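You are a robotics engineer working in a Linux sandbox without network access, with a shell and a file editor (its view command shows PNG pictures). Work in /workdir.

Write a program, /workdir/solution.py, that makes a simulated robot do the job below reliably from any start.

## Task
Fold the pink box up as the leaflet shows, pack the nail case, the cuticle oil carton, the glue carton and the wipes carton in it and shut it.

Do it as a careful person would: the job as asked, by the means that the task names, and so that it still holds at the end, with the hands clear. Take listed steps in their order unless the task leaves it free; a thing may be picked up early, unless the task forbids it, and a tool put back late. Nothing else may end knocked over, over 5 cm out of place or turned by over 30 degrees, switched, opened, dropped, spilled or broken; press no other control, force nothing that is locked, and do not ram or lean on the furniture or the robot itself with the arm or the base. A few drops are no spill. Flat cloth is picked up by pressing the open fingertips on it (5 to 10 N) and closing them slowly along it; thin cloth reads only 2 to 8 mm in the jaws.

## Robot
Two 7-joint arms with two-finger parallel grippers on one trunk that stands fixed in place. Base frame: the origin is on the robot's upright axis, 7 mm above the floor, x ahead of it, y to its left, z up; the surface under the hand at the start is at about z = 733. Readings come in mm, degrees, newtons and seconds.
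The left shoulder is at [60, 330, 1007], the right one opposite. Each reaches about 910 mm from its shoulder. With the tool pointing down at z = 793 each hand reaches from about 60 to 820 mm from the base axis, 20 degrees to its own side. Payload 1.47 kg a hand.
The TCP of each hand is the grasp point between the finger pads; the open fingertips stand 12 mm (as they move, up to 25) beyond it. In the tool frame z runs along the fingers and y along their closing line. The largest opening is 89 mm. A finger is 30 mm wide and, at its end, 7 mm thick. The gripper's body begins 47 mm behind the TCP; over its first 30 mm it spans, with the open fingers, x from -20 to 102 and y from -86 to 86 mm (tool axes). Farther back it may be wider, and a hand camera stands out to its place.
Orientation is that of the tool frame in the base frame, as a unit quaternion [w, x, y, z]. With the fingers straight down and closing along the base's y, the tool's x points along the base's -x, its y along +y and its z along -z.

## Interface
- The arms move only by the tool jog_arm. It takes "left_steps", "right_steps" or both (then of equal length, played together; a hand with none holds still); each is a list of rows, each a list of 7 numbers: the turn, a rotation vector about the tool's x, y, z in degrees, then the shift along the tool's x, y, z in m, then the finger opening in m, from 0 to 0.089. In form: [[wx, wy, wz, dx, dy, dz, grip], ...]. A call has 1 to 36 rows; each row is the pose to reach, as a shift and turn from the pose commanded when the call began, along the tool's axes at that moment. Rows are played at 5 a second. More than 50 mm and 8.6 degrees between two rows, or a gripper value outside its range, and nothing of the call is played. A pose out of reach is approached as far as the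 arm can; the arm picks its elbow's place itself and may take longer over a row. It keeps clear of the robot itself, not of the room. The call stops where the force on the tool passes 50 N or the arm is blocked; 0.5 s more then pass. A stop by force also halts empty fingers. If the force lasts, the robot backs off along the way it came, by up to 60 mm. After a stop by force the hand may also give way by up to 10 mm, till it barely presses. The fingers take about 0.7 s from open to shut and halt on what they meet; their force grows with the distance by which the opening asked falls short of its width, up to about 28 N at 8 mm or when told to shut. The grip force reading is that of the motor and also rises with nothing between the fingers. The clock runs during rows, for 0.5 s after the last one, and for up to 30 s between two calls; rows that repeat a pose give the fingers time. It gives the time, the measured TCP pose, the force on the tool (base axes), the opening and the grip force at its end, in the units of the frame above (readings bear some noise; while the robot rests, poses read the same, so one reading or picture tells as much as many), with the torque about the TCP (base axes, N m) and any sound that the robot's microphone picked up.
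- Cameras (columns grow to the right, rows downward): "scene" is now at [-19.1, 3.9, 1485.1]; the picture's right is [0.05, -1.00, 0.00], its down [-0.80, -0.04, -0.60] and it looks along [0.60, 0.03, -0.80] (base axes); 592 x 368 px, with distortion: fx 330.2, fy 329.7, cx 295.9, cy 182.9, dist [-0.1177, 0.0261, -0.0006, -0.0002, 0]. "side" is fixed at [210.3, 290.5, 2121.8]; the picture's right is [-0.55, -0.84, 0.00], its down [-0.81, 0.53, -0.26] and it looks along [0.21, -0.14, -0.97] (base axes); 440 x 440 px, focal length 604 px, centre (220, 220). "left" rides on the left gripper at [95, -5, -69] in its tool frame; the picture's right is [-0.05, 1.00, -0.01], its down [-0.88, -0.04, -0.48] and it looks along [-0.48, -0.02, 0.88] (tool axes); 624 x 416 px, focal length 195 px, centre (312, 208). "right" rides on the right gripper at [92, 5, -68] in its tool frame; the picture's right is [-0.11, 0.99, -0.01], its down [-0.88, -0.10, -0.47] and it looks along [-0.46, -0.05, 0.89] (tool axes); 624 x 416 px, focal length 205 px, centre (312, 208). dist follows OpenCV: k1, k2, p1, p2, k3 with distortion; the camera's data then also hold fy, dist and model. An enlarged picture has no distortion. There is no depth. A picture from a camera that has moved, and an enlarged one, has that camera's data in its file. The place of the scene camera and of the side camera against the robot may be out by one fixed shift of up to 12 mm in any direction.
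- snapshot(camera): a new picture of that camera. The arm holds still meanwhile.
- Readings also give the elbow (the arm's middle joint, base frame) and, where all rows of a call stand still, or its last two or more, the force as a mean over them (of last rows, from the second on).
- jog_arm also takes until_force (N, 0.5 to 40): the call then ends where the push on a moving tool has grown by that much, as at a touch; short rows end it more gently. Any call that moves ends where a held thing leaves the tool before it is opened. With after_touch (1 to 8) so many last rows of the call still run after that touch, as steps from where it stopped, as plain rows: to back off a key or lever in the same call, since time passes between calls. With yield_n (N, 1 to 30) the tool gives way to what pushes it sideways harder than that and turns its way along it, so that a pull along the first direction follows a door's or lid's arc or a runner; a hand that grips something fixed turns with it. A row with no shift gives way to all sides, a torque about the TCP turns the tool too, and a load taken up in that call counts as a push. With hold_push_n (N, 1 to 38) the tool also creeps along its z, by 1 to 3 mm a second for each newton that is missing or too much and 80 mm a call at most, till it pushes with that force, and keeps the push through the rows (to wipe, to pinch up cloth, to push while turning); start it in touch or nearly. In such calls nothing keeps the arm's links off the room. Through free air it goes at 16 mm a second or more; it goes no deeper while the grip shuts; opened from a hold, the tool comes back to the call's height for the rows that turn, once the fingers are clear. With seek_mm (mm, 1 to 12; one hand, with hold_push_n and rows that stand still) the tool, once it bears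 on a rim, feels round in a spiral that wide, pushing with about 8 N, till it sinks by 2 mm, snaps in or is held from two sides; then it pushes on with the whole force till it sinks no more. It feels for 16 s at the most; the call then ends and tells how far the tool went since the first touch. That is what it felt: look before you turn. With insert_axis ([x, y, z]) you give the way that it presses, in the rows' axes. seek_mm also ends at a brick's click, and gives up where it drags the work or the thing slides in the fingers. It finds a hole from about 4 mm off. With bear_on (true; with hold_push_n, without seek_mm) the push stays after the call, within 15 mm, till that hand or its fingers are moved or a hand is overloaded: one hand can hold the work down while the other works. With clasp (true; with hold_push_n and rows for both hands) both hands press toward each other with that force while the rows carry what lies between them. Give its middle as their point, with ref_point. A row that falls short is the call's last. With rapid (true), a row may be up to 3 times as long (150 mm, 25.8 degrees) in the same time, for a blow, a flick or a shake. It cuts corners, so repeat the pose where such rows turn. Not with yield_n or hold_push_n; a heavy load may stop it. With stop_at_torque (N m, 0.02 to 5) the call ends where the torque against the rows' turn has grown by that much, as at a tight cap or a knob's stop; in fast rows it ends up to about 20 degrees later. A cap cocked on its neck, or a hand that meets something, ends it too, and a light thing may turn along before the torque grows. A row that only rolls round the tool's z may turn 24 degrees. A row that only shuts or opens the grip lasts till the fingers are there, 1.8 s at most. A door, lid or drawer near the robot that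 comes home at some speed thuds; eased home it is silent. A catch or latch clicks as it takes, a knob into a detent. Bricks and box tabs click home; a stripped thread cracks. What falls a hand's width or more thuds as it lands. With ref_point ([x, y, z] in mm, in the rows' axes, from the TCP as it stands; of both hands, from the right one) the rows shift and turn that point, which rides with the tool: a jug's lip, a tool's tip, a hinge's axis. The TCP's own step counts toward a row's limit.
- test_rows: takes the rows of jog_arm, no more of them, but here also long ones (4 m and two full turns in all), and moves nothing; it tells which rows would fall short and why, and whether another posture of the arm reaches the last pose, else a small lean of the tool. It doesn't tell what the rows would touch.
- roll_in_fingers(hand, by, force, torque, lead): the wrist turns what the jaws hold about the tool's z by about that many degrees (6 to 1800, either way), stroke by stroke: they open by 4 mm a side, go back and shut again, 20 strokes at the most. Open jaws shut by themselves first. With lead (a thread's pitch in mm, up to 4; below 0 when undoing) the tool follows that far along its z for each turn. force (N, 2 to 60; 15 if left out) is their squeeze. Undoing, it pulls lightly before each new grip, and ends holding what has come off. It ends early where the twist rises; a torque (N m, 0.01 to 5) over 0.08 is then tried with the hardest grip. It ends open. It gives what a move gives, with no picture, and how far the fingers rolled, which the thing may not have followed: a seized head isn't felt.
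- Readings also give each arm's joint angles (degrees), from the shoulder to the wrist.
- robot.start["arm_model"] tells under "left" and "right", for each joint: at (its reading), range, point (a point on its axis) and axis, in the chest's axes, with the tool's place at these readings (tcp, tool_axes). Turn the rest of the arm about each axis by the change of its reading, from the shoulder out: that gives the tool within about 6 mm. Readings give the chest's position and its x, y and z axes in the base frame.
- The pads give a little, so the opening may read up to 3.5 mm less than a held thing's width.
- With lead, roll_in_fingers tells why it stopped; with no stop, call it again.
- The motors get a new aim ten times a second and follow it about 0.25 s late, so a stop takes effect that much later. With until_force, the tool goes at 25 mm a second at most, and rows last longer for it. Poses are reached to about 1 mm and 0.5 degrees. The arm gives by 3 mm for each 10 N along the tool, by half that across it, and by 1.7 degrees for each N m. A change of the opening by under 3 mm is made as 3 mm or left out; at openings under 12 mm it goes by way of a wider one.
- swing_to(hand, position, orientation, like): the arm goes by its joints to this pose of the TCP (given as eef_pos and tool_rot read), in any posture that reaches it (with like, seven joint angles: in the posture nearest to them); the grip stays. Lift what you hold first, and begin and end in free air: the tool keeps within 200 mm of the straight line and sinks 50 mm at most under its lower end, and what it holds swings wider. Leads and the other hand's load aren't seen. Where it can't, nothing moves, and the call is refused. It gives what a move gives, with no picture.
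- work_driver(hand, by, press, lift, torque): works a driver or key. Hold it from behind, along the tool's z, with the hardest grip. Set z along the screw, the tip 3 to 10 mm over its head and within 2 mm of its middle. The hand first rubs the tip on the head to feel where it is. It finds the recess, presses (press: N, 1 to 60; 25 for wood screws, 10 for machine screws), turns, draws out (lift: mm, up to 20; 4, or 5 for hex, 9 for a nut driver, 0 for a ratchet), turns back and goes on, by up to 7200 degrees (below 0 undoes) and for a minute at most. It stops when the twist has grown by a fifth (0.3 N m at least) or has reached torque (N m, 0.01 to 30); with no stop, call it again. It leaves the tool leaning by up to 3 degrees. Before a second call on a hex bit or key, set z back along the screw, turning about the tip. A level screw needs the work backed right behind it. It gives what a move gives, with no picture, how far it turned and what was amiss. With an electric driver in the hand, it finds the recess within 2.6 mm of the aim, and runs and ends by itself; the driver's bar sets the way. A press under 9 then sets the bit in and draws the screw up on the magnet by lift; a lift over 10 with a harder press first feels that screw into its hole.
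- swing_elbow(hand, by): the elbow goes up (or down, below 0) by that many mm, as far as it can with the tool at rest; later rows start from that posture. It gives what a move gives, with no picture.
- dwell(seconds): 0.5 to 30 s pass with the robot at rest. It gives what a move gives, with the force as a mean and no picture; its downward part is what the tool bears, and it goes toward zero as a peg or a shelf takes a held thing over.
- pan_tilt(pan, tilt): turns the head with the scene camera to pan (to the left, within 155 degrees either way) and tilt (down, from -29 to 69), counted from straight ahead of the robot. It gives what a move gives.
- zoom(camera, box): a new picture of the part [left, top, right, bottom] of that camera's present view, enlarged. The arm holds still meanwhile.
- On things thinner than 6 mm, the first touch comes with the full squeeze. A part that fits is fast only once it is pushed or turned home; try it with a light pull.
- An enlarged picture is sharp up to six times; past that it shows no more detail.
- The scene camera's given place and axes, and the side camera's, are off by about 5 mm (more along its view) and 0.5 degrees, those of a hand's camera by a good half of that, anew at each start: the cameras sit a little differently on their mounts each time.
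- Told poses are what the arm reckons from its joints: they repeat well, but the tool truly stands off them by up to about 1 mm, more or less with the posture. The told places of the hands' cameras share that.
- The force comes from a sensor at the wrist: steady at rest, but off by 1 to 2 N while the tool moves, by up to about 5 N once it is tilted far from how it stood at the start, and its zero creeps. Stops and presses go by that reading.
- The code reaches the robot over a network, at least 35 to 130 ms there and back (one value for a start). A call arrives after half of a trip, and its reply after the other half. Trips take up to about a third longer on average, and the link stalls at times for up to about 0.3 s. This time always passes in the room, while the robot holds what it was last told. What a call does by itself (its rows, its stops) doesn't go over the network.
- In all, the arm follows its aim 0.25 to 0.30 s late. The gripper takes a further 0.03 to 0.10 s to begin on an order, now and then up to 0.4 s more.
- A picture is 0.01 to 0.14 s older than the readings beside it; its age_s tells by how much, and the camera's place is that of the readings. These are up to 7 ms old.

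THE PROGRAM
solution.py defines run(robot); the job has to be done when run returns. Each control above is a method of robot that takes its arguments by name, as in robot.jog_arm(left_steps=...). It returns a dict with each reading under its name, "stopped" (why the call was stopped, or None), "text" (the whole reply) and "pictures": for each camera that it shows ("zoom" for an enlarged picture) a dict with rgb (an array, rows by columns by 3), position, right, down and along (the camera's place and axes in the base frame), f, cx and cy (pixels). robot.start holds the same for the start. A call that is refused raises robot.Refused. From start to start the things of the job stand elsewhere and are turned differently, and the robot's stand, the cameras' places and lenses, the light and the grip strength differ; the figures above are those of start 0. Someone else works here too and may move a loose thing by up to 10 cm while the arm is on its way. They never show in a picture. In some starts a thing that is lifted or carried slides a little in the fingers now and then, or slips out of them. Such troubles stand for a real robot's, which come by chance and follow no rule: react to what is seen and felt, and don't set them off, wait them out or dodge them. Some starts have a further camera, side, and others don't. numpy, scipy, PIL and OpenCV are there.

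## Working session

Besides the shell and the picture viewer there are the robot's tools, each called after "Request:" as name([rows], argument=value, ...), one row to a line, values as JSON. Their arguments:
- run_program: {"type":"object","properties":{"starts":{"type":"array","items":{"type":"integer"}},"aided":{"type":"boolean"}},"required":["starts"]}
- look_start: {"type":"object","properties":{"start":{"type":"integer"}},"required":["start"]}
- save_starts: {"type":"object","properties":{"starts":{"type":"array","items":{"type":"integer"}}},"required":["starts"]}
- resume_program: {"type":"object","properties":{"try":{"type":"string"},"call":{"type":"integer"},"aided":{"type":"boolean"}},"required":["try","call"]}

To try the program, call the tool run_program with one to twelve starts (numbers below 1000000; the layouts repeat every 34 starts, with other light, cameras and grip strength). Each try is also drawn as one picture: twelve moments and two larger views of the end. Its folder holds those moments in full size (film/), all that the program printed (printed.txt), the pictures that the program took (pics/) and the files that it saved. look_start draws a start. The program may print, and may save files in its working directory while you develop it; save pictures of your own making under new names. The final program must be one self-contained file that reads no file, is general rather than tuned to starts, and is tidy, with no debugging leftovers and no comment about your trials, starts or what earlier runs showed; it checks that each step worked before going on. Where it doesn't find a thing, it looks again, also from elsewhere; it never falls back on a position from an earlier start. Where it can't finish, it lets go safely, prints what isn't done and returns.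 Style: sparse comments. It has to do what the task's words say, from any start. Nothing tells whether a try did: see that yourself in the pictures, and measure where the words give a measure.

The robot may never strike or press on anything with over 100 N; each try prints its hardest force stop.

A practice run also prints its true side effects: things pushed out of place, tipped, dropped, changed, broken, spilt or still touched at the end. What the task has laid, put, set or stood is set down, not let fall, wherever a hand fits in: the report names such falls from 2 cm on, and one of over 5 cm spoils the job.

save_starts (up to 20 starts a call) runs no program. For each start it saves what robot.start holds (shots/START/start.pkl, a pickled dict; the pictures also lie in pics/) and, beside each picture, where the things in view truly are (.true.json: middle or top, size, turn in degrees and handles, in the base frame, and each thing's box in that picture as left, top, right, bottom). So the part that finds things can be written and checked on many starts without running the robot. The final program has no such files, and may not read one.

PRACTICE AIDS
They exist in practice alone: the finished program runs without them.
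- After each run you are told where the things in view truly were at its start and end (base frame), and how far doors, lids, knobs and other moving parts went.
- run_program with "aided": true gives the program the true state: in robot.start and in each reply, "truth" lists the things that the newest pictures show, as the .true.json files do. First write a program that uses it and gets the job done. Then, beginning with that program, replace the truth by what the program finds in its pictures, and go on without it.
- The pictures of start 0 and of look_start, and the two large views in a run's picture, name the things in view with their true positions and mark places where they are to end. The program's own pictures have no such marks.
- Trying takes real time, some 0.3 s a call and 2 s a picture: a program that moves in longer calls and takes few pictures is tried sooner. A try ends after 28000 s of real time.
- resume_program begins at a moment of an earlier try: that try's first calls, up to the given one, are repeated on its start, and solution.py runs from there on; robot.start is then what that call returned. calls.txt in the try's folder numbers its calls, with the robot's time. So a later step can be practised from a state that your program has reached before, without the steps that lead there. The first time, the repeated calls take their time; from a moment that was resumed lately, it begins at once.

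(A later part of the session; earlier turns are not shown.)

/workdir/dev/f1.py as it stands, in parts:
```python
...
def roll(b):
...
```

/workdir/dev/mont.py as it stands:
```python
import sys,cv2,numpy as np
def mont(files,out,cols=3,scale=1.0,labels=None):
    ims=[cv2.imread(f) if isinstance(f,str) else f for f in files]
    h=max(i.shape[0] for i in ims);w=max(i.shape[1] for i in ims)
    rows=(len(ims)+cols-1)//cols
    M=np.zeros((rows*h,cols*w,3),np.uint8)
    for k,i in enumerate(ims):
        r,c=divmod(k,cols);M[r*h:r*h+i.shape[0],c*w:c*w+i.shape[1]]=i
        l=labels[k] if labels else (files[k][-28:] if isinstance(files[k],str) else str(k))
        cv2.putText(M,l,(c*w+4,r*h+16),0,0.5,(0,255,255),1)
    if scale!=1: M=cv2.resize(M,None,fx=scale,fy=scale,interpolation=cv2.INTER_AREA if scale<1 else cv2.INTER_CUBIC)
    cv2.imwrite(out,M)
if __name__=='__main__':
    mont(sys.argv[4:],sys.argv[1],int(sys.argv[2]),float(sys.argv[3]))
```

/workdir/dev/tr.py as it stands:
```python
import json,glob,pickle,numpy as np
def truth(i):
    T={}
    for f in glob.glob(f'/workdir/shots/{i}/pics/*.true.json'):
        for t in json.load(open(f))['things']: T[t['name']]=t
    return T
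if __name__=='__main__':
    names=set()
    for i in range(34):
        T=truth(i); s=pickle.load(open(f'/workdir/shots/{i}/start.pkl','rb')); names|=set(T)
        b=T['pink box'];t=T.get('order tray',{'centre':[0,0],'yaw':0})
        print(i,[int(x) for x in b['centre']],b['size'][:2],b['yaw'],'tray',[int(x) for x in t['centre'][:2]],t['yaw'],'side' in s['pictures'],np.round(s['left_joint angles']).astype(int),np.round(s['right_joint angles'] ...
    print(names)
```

```bash
cd /workdir
cat dev/top.py; python3 - <<'E'
import json,glob
t=json.load(open(glob.glob('/workdir/shots/9/pics/*scene.true.json')[0]))
print([x['name'] for x in (t if isinstance(t,list) else t['things'])])
E
```

```text
import sys,os; sys.path.insert(0,'/workdir/dev'); os.chdir('/tmp')
from lib import *
os.chdir('/workdir')
from tr import truth
from mont import mont
ims=[];s=4.6
for i in range(34):
    S=pickle.load(open(f'shots/{i}/start.pkl','rb')); z=truth(i)['pink box']['centre'][2]
    yy,xx=np.meshgrid(np.arange(900,-550,-s),np.arange(1100,100,-s))
    p=S['pictures']['scene']; m=project(p,np.stack([xx,yy,0*xx+z],-1)).astype(np.float32)
    im=cv2.remap(p['rgb'][...,::-1],m[...,0],m[...,1],cv2.INTER_LINEAR)
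    px=lambda x,y:(int((900-y)/s),int((1100-x)/s))
    for y in(330,-330): cv2.circle(im,px(60,y),int(700/s),(255,0,0))
    cv2.drawMarker(im,px(500,0),(0,0,255),0,8)
    ims.append(im)
mont(ims,'v/a.png',6)
['pink box', 'nail case', 'pink box inside', 'cuticle oil carton', 'glue carton', 'wipes carton', 'order tray', 'pink box front wall', 'pink box right side', 'pink box left side', 'pink box wall top', 'pink box back wall', 'pink box right front ear', 'pink box inner wall', 'pink box left front ear', 'pink box right back ear']
```

```bash
cd /workdir && cat dev/lib.py
```

```text
import numpy as np, cv2, pickle
from scipy.spatial.transform import Rotation as Rot
np.set_printoptions(precision=1,suppress=True,linewidth=200)
_log=open('log.txt','w')
def log(*a): print(*a,file=_log,flush=True)
A=lambda *a: np.array(a,float)
def unit(v): v=np.asarray(v,float); return v/np.linalg.norm(v)
def rot(axis,deg): return Rot.from_rotvec(unit(axis)*np.radians(deg)).as_matrix()
def q2m(q): return Rot.from_quat([q[1],q[2],q[3],q[0]]).as_matrix()
def m2q(m): q=Rot.from_matrix(m).as_quat(); return [float(q[3]),float(q[0]),float(q[1]),float(q[2])]
def frame(z,x):
    z=unit(z); x=unit(np.asarray(x,float)-z*np.dot(x,z)); return np.column_stack([x,np.cross(z,x),z])
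X,Y,Z=np.eye(3)
SHORT={'left side':'LS','right side':'RS','left back ear':'LB','right back ear':'RB','left front ear':'LF','right front ear':'RF','front wall':'FW','wall top':'WT','inner wall':'IW','back wall':'BW','lid':'LID','left lid wing':'LW','right lid wing':'RW','lid flap':'FL'}
class Bot:
    def __init__(s,robot):
        s.r=robot; s.last=robot.start; s.cmd={}; s.T={}; s.seen={}
        for h in('left','right'):
            s.cmd[h]=[None,None,s.last[h+'_opening']]; s.sync(h)
        s.eat(robot.start)
    def eat(s,r):
        s.fresh={t['name']:t for t in r.get('truth',[])}; s.T.update(s.fresh)
    def pos(s,h): return A(*s.last[h+'_eef_pos'])
    def R(s,h): return q2m(s.last[h+'_tool_rot'])
    def F(s,h): return A(*s.last.get(h+'_mean force',s.last[h+'_wrist_force']))
    def sync(s,h): s.cmd[h][0]=s.pos(h); s.cmd[h][1]=s.R(h)
    def swing(s,h,p,R,like=None):
        kw={'like':[float(v) for v in like]} if like is not None else {}
        s.last=s.r.swing_to(hand=h,position=[float(v) for v in p],orientation=m2q(R),**kw); s.sync(h); s.eat(s.last)
    def dense(s,h,way,step,astep):
        p,R,g=s.cmd[h]; out=[]
        for w in way:
            w=list(w)+[None]*(3-len(w))
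            p1=p if w[0] is None else np.asarray(w[0],float); R1=R if w[1] is None else w[1]; g1=g if w[2] is None else w[2]
            rv=Rot.from_matrix(R.T@R1).as_rotvec()
            n=int(max(1,np.ceil(np.linalg.norm(p1-p)/step-1e-6),np.ceil(np.degrees(np.linalg.norm(rv))/astep-1e-6)))
            for i in range(1,n+1): out.append((p+(p1-p)*i/n,R@Rot.from_rotvec(rv*i/n).as_matrix(),g1))
            p,R,g=p1,R1,g1
        return out
    def go(s,left=None,right=None,step=30,astep=7,**kw):
        P={h:s.dense(h,w,step,astep) for h,w in(('left',left),('right',right)) if w}
        n=max(len(v) for v in P.values())
        for h in P: P[h]+= [P[h][-1]]*(n-len(P[h]))
        for i in range(0,n,36):
            a={}
            for h in P:
                p0,R0,_=s.cmd[h]
                a[h+'_steps']=[[*map(float,Rot.from_matrix(R0.T@R).as_rotvec(degrees=True)),*map(float,R0.T@(p-p0)/1000),float(np.clip(g,0,89))/1000] for p,R,g in P[h][i:i+36]]
            s.last=s.r.jog_arm(**a,**kw); s.eat(s.last)
            for h in P: s.cmd[h]=list(P[h][i:i+36][-1])
            for h in P:
                if not s.last['stopped'] and not kw and np.linalg.norm(s.cmd[h][0]-s.pos(h))>12+np.linalg.norm(s.F(h)): log('  SHORT',h,s.cmd[h][0]-s.pos(h),s.last[h+'_joint angles'],[l for l in s.last['text'].split('\n') if 'short' in l]); s.sync(h)
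            if s.last['stopped'] or 'hold_push_n' in kw or 'yield_n' in kw:
                for h in P: s.sync(h)
            if s.last['stopped']:
                log('  stopped:',s.last['stopped'][11:70]); return s.last['stopped']
    def mv(s,h,*way,**kw): return s.go(**{h:list(way)},**kw)
    def state(s,tag='',hands=('left','right')):
        b=s.fresh.get('pink box')
        t=' '.join(f"{v}={s.fresh['pink box '+k]['now']:.0f}" for k,v in SHORT.items() if 'pink box '+k in s.fresh and abs(s.fresh['pink box '+k]['now']-s.seen.get(k,0))>1.4); s.seen.update({k:s.fresh['pink box '+k]['now'] for k,v in SHORT.items() if v+'=' in t})
        log(tag,*[f"{h[0]}F{s.F(h)}" for h in hands],'|',*([int(v) for v in b['centre']+[b['yaw'],b['tilt']]] if b else []),t,*[l for l in s.last['text'].split('\n') if 'sound' in l or 'heard' in l])
    def snap(s,cam):
        r=s.r.snapshot(camera=cam); s.eat(r); return r['pictures'][cam]
    def zoom(s,cam,box):
        r=s.r.zoom(camera=cam,box=[int(v) for v in box]); s.eat(r); return r['pictures']['zoom']
    def zoom_at(s,cam,pic,P,half):
        u=project(pic,P); d=np.dot(np.asarray(P)-pic['position'],pic['along']); w=half*pic['f']/d; H,W=pic['rgb'].shape[:2]; hh=w*H/W
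        return s.zoom(cam,[max(0,u[0]-w),max(0,u[1]-hh),min(W,u[0]+w),min(H,u[1]+hh)])
def project(pic,P):
    d=np.asarray(P,float)-pic['position']; z=d@pic['along']; x=d@pic['right']/z; y=d@pic['down']/z
    if 'dist' in pic:
        k1,k2,p1,p2,k3=pic['dist']; r2=x*x+y*y; k=1+k1*r2+k2*r2**2+k3*r2**3
        x,y=x*k+2*p1*x*y+p2*(r2+2*x*x),y*k+p1*(r2+2*y*y)+2*p2*x*y
    return np.stack([pic['f']*x+pic['cx'],pic.get('fy',pic['f'])*y+pic['cy']],-1)
def tip(g): return np.sqrt(55**2-(g/2-9)**2)-29.9
PIV={'left side':(-86.5,0),'right side':(86.5,0),'front wall':(0,-91.5),'back wall':(0,91.5)}
def true_box(b):
    T=b.fresh; t=T['pink box']; P=[(0,0)]; Q=[t['centre'][:2]]
    for k,v in PIV.items():
        if 'pink box '+k in T: P.append(v); Q.append(T['pink box '+k]['pivot'][:2])
    P=np.array(P,float); Q=np.array(Q,float); p=P-P.mean(0); q=Q-Q.mean(0)
    yaw=np.degrees(np.arctan2((p[:,0]*q[:,1]-p[:,1]*q[:,0]).sum(),(p*q).sum())) if len(P)>2 else t['yaw']
    yaw=(yaw+t['yaw'])/2
    R=rot(Z,yaw); c=Q.mean(0)-R[:2,:2]@P.mean(0)
    return A(*c,t['foot_top_z'][0]),R
class Arm:
    def __init__(s,start,h):
        m=start['arm_model'][h]; C=np.array(start['chest axes']).T; o=A(*start['chest position'])
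        s.at=A(*m['at']); s.lo,s.hi=np.array(m['range']).T; s.pt=np.array(m['point'])@C.T+o
        s.ax=np.array([unit(a) for a in m['axis']])@C.T; s.tcp=C@A(*m['tcp'])+o; s.R0=Rot.from_matrix(C@np.array(m['tool_axes']).T).as_matrix()
        s.K=np.array([np.cross(np.eye(3),a) for a in s.ax]); s.K2=s.K@s.K
    def fk(s,q):
        d=np.radians(q-s.at)[:,None,None]; E=np.eye(3)+np.sin(d)*s.K+(1-np.cos(d))*s.K2
        R=np.eye(3); t=np.zeros(3); P=np.zeros((7,3)); Ax=np.zeros((7,3))
        for i in range(7):
            P[i]=R@s.pt[i]+t; Ax[i]=R@s.ax[i]; R=R@E[i]; t=P[i]-R@s.pt[i]
        return R@s.tcp+t,R@s.R0,P,Ax
    def ik(s,p,R,q,it=60,pull=0.2):
        q=np.array(q,float)
        for k in range(it):
            p0,R0,P,Ax=s.fk(q); e=np.r_[(p-p0)/300,Rot.from_matrix(R@R0.T).as_rotvec()]; n=np.linalg.norm(e)
            J=np.vstack([np.cross(Ax,p0-P).T/300,Ax.T]); Ji=J.T@np.linalg.inv(J@J.T+(1e-4+0.02*n*n)*np.eye(6))
            z=np.zeros(7); z[2]=-np.radians(q[2])*pull*(k<it-10)
            dq=Ji@e+z-Ji@(J@z)
            if n<1e-3 and abs(dq).max()<2e-3: break
            q=np.clip(q+np.degrees(dq)*min(1,0.4/abs(dq).max()),s.lo+2,s.hi-2)
        return q,n
    def solve(s,p,R):
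        d=p-s.pt[0]; j1=np.degrees(np.arctan2(d[1],d[0]))*s.ax[0][2]
        return min((s.ik(p,R,[j1,10,0,80,0,70,j7]) for j7 in(0,-120,120)),key=lambda r:r[1]*1000+abs(r[0][2])+abs(r[0][4])*0.2)
def arms(robot):
    st=robot.start if 'arm_model' in robot.start else pickle.load(open('/workdir/shots/0/start.pkl','rb'))
    return {h:Arm(st,h) for h in('left','right')}
def place(b,h,p,R):
    if not hasattr(b,'arm'): b.arm=arms(b.r)
    q,e=b.arm[h].solve(p,R); b.swing(h,p,R,q); log('swing',h,q,round(e,3),A(*b.last[h+'_joint angles']))
def ang(b,n): return b.fresh.get('pink box '+n,{}).get('now')
def watch(b,cam,P,half):
    z=b.zoom_at(cam,b.cam(cam),P,half)
def cam(s,h):
    o={'left':([95,-5,-69],195),'right':([92,5,-68],205)}[h]; R=s.R(h)
    if not hasattr(s,'mount'): s.mount={}
    if h not in s.mount:
        p=s.snap(h); s.mount[h]=dict(p,position=R.T@(p['position']-s.pos(h)),**{k:R.T@p[k] for k in('right','down','along')})
    m=s.mount[h]; return dict(m,position=s.pos(h)+R@m['position'],**{k:R@m[k] for k in('right','down','along')})
Bot.cam=cam

KP=A(1500,1500,1000,1000,1000,800,800)
def comp(b,h):
    if not hasattr(b,'arm'): b.arm=arms(b.r)
    p,R,P,Ax=b.arm[h].fk(A(*b.last[h+'_joint angles'])); J=np.cross(Ax,p+R[:,2]*20-P).T/1000
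    return J@np.diag(1000/KP)@J.T+R@np.diag([.15,.15,.3])@R.T
def sc(a): return np.sin(np.radians(a)),np.cos(np.radians(a))
```

```bash
cd /workdir && cat dev/f1.py && cat dev/e2.py && cat dev/e3.py dev/e4.py && cat dev/mk.sh dev/l.sh dev/z.sh
```

```text
def low(R,g=0): return R@A(15*np.sign(-R[2,0])*(abs(R[2,0])>.03),(g/2+4.2)*np.sign(-R[2,1])*(abs(R[2,1])>.03),tip(g))
def hold(b,h,P,R,F,up=70):
    p=P-low(R)
    b.mv(h,(p+Z*up,R,0)); b.mv(h,(p+Z*8,),step=15); b.mv(h,(p,),step=3)
    b.grip_at=p; push(b,h,F)
def push(b,h,F):
    b.press=comp(b,h)@F; b.mv(h,(b.grip_at+b.press,),step=5)
    b.mv(h,(),(),(),hold_push_n=float(-F[2]),bear_on=True,insert_axis=list(map(float,b.cmd[h][1].T@-Z))); b.state(f'hold {b.pos(h)-b.grip_at}',[h])
def unhold(b,h,up=80):
    b.cmd[h][0]=b.cmd[h][0]+b.press; p=b.cmd[h][0]-b.press*1.1; b.mv(h,(p,),(p+Z*10,),step=8); b.sync(h); b.mv(h,(b.cmd[h][0]+Z*up,),step=20)
def lift(b,h,H,o,L,xdir,N=13,T=5,top=50,clear=60):
    """H on the hinge at table level"""
    R=frame(-Z-0.045*o,xdir); e=R@A(0,44.4*np.sign(R[:,1]@o),tip(88.8))
    E=H+o*L; N0=max(N,11)
    b.mv(h,(E+o*6+Z*clear-e,R,89)); land(b,h,E+o*6-e)
    z=(b.pos(h)+b.R(h)@R.T@e-H)[2]; C=comp(b,h); H=H+Z*z
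    def at(a):
        s,c=sc(a); r=o*c+Z*s; t=Z*c-o*s
        return H+r*L-e+C@(-np.interp(a,[4,16],[N0,N])*r+min(T,T*a/16)*t)
    b.mv(h,(H+o*L-e+C@(-Z),),(at(0)+C@(-Z),),step=3); b.state(f'edge z{z:.1f}',[h])
    for i in range(3):
        f=b.F(h)@o
        if f>N0-2.5: break
        H=H-o*(N0-f)*0.7; b.mv(h,(at(0)+C@(-Z),),step=3); b.state('more',[h])
    d=np.cumsum(np.minimum(0.8+0.12*np.arange(80),4)); a=np.degrees(d/L)
    b.mv(h,*[(at(x),) for x in [*a[a<top],top]],step=6); b.state('lifted',[h]); ok=np.linalg.norm(b.F(h))>2
    s,c=sc(top); b.mv(h,(H+(o*c+Z*s)*(L+8)-e,),(H+o*(L+8)+Z*(L*s+4)-e,),*[(H+o*(L+6)+Z*5-e,)]*(L<60),step=10); b.state('rest',[h])
    if not ok: raise SystemExit
    return R,e,H
def sweep(b,h,H,o,L,e,angles,T=5.5):
    C=comp(b,h); way=[]
    for a in angles:
        s,c=sc(a); r=o*c+Z*s; t=Z*c-o*s
        if a<90: p=H+o*(L*c+1.5*s)+Z*max(3,min(L*s-8,38))
        else: p=H+Z*1.5+r*(L-9)-t*1.5
        way.append((p-e+C@(T*t),))
    b.mv(h,*way,step=6)
def wait(b,ts,h='left'):
    for t in ts:
        b.last=b.r.dwell(seconds=t); b.eat(b.last); b.state(f' +{t}',[h])
def side(b,s,over=152):
    h='left'; c,Rb=true_box(b); o=Rb@X*s; L=48.5
    R,e,H=lift(b,h,c+Rb@A(s*86.5,35,0),o,L,Rb@Y,clear=65)
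    c,Rb=true_box(b); H=c+Rb@A(s*86.5,35,0)
    sweep(b,h,H,o,L,e,[*range(15,over,8),over],T=5); b.state('over',[h])
    sn,cs=sc(over); p=H+Z*1.5+(o*cs+Z*sn)*(L-9)-(Z*cs-o*sn)*1.5-e
    t=Z*cs-o*sn; k=comp(b,h)@t; k/=k@t
    for i in range(3): b.mv(h,(b.cmd[h][0]+k*((p-b.pos(h))@t),),(),step=2)
    b.state(f'{(p-b.pos(h))@t:.1f}',[h])
    wait(b,(7,))
    b.mv(h,(p+o*25+Z*22,),(p+o*50+Z*22,),(p+o*50+Z*55,),step=10); b.state('side done',[h])
def ear(b,s,t,over=150,r=38,z=9,hold=1):
    h='left'; c,Rb=true_box(b); R=Rb@frame(-Z,Y); H=A(s*86.5,t*88.2,z)
    def first(a,g=45):
        sn,cs=sc(a); pad=H+A(-s*sn,t*cs,0)*42+A(s*cs,t*sn,0)*1.5+Y*t*15
        return c+Rb@(pad-X*s*g/2)+Z*tip(g),R,g
    def at(a,g):
        sn,cs=sc(a); d=A(-s*sn,t*cs,0); n=A(s*cs,t*sn,0)
        pad=H+d*r+n*1.5+A(s*12*np.clip((100-a)/20,0,1),t*15,0)
        return c+Rb@(pad+X*s*g/2)+Z*tip(g),R,g
    p=first(0,60)[0]+Rb@X*s*38; b.mv(h,(p+Z*60,R,60)); b.mv(h,(p,),step=15)
    b.mv(h,*[first(a) for a in range(0,91,10)],step=12); b.state('ear 90',[h])
    p=at(15,55)[0]; b.mv(h,first(60),first(30),(first(30)[0]+Z*50,),(p+Z*50,R,55),step=20); b.state('rest',[h]); b.mv(h,(p,),step=15)
    b.mv(h,*[at(a,55) for a in range(24,121,12)],step=12); b.state('ear 120',[h])
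    g=r*sc(over)[0]+3; b.mv(h,at(60+over/2,28+g/2),at(over,g),(),step=12); b.state(f'ear over',[h]); wait(b,(hold,))
    b.mv(h,at(120,40),at(100,50),at(80,55),at(55,55)); b.mv(h,(b.cmd[h][0]+Z*60,),step=15); b.state('ear done',[h])

def chain(a1,a2,a3,r,off=1.5):
    d=lambda a:A(0,-sc(a)[1],sc(a)[0])
    return A(0,-91.5,1.5)+48*d(a1)+7*d(a1+a2)+r*d(a1+a2+a3)+off*d(a1+a2+a3-90),d(a1+a2+a3+90)
def front(b):
    h='right'; c,Rb=true_box(b); W=lambda *p:c+Rb@A(*p)
    o=-Rb@Y; L=100.5; w=Rb@X; H=W(15,-91.5,0)
    R0=frame(-Z-0.045*o,w); e0=A(15,44.4*np.sign(R0[:,1]@o),tip(88.8)); C=np.zeros((3,3))
    def at(a,N,yaw,roll,out=0,T=1.5):
        s,c=sc(a); r=o*c+Z*s; t=Z*c-o*s; R=rot(Z,yaw)@rot(o,roll)@R0
        return H+r*(L+out-3*min(1,(a/22)**2))-R@e0+C@(-N*r+min(T,T*a/16)*t),R
    p,R=at(0,0,3,0,6); b.mv(h,(p+Z*70,R,89)); land(b,h,p)
    H=H+Z*(b.pos(h)+b.R(h)@e0-H)[2]; C=comp(b,h)
    b.mv(h,at(0,9,3,0),step=3); b.state('edge',[h])
    b.mv(h,*[at(a,8,3,0) for a in(.5,1,2,3,4,6,8,10)],*[at(10,8,3,r) for r in range(3,22,3)],*[at(10,7,y,21,max(0,-y*.5)) for y in(1,-1,-3,-5)],step=20); b.state('walked',[h])
    b.mv(h,*[at(x,6,-5,21,3.5) for x in np.arange(12,61,3)],step=20); b.state('up',[h])
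    b.mv(h,at(60,0,-5,21,15),(at(60,0,-5,21,15)[0]+o*60,),step=15); b.state('rest',[h])
    if ang(b,'front wall')<8: raise SystemExit

    c,Rb=true_box(b); C=comp(b,h)
    def at(a1,a2,a3,T,tilt,back=0):
        R=Rb@frame(A(0,sc(tilt)[0],-sc(tilt)[1]),X); p,n=chain(a1,a2,a3,34,1.5+back)
        return c+Rb@p-R@A(0,4.2*np.sign(R[:,1]@Rb@Y),tip(0))+C@Rb@n*T,R,0
    p,R,_=at(10,5,5,0,30,0); b.mv(h,(p-Rb@Y*25+Z*40,R,0),(p-Rb@Y*25,),(p,),step=15); b.state('under',[h])
    for a in(30,60,90):
        b.mv(h,*[at(x,10,9,1.5,30-x/5) for x in range(max(a-24,12),a+1,6)],step=12); b.state(f'A{a}',[h])
    for a in(50,75,95):
        b.mv(h,*[at(90,x*.65,x*.35,3.5,max(0,12-x/5)) for x in range(a-20,a+1,10)],step=8); b.state(f'B{a}',[h])
def roll(b):
    h='right'; c,Rb=true_box(b); C=comp(b,h)
    def pose(O,t,g,f=A(0,0,0)):
        sn,cs=sc(t); R=Rb@frame(A(0,sn,-cs),X)
        return c+Rb@(O+A(0,cs,sn)*g/2)-R[:,2]*tip(g)+C@Rb@f,R,g
    def at(x):
        a2=min(92,x*.7); I,n=chain(90,a2,x-a2,np.interp(x,[125,152],[37,47])); O=A(0,-93,min(38,I[2])); d=I-O
        return pose(O,np.degrees(np.arctan2(d[2],d[1])),np.linalg.norm(d),A(0,2,-4*(x>75)))
    b.mv(h,pose(A(0,-150,100),35,89)); b.mv(h,pose(A(0,-150,25),35,89),pose(A(0,-120,28),35,89),pose(A(0,-93,38),35,89,Y*2),step=10); b.state('upright',[h])
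    b.mv(h,at(50),(),*[at(x) for x in range(56,153,6)]); st=lambda t:b.state(f'{t} z{b.pos(h)[2]-c[2]-tip(b.last["right_opening"]):.1f} g{b.last["right_opening"]} {b.last["right_gripper_force"]}',[h]); st('C')
    for f in(0,4,8,12,16,20,20):
        g=b.last['right_opening']; p,R,_=pose(A(0,-93,6.5),0,max(10,g-6),-Y*f)
        b.mv(h,(p,R,0),(),step=3); st(f)
        if b.last['right_opening']<11.5: break
    p,R,_=pose(A(0,-93,7),0,10); b.mv(h,(p,R,0),step=3); st('back')
    b.mv(h,(p,R,30),(),(p+Z*55,),step=15); b.state('done',[h]); c,Rb=true_box(b)
    p=pose(A(0,-84,51),0,0)[0]; b.mv(h,(p+Z*10,R,0),(),(p,),(p-C@Z*15,),(),step=4); st('top'); b.mv(h,(p,),(p+Z*50,),step=10); st('off')

def land(b,h,p):
    b.mv(h,(p+Z*8,),(p+Z*4,),step=12); f=b.F(h)[2]
    for d in(1,2.2,3.4,4.6):
        b.mv(h,(p-Z*d,),step=2)
        if b.F(h)[2]-f>1.5: break
    log('land',d,b.pos(h)-p,b.F(h))
def run(robot):
    b=Bot(robot); c,Rb=true_box(b); W=lambda *p:c+Rb@A(*p)
    Rr=Rb@frame(A(0,0.7,-1),X); place(b,'left',W(-90,40,200),Rb@frame(-Z,Y)); place(b,'right',W(0,-120,170),Rr)
    c,Rb=true_box(b); hold(b,'right',W(0,-25,3),Rr,Rb@A(0,0,-35))
    side(b,-1); side(b,1); ear(b,1,1,140); ear(b,-1,1,140)
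    unhold(b,'right',50); c,Rb=true_box(b); hold(b,'right',W(0,-178,3),Rr,Rb@A(0,0,-20),up=40)
    ear(b,-1,-1,135); ear(b,1,-1,135)
    unhold(b,'right',50); c,Rb=true_box(b); b.mv('left',(W(0,60,150),))
    hold(b,'left',W(0,45,3),Rb@frame(A(0,-0.45,-1),X),Rb@A(0,0,-33),up=90)
    front(b); roll(b)
    unhold(b,'left',90); b.mv('left',(W(0,200,200),)); b.mv('right',(W(0,-260,150),)); b.zoom_at('scene',b.snap('scene'),c,180)
def run(robot):
    b=Bot(robot); c,Rb=true_box(b); W=lambda *p:c+Rb@A(*p)
    Rr=Rb@frame(A(0,0.7,-1),X)
    b.press=comp(b,'right')@A(0,0,-35)
    ear(b,1,1,140); ear(b,-1,1,140)
    unhold(b,'right',50); c,Rb=true_box(b); hold(b,'right',W(0,-178,3),Rr,Rb@A(0,0,-20),up=40)
    ear(b,-1,-1,135); ear(b,1,-1,135)
    unhold(b,'right',50); c,Rb=true_box(b); b.mv('left',(W(0,60,150),))
    hold(b,'left',W(0,45,3),Rb@frame(A(0,-0.45,-1),X),Rb@A(0,0,-33),up=90)
    front(b); roll(b)
    unhold(b,'left',90); b.mv('left',(W(0,200,200),)); b.mv('right',(W(0,-260,150),)); b.zoom_at('scene',b.snap('scene'),c,180)
def run(robot):
    b=Bot(robot); c,Rb=true_box(b); W=lambda *p:c+Rb@A(*p); h='right'; b.press=comp(b,'left')@A(0,0,-33)
    b.state('start'); roll(b)
    unhold(b,'left',90); b.mv('left',(W(0,200,200),)); b.mv('right',(W(0,-200,150),)); b.zoom_at('scene',b.snap('scene'),c,180)
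#!/bin/bash
cd /workdir/dev; cat lib.py "$@" > ../solution.py; python3 -m py_compile ../solution.py
#!/bin/bash
cd /workdir; for d in $(ls -d runs/* | tail -${1:-1}); do echo $d $(date +%d.%H:%M); tail -5 $d/printed.txt; sed 's/\[ */[/g; s/  */ /g; s/ \]/]/g' $d/log.txt | grep -v "changed by as" | grep -E "${2:-.}"; done
#!/bin/bash
cd /workdir; d=$(ls -d runs/* | tail -1); python3 dev/mont.py v/a.png ${1:-3} ${2:-0.7} $(ls $d/pics/*zoom.png)
```

```bash
cd /workdir && cat dev/top.py && python3 dev/top.py
```

```text
import sys,os; sys.path.insert(0,'/workdir/dev'); os.chdir('/tmp')
from lib import *
os.chdir('/workdir')
from tr import truth
from mont import mont
ims=[];s=4.6
for i in range(34):
    S=pickle.load(open(f'shots/{i}/start.pkl','rb')); z=truth(i)['pink box']['centre'][2]
    yy,xx=np.meshgrid(np.arange(900,-550,-s),np.arange(1100,100,-s))
    p=S['pictures']['scene']; m=project(p,np.stack([xx,yy,0*xx+z],-1)).astype(np.float32)
    im=cv2.remap(p['rgb'][...,::-1],m[...,0],m[...,1],cv2.INTER_LINEAR)
    px=lambda x,y:(int((900-y)/s),int((1100-x)/s))
    for y in(330,-330): cv2.circle(im,px(60,y),int(700/s),(255,0,0))
    cv2.drawMarker(im,px(500,0),(0,0,255),0,8)
    ims.append(im)
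mont(ims,'v/a.png',6)
```

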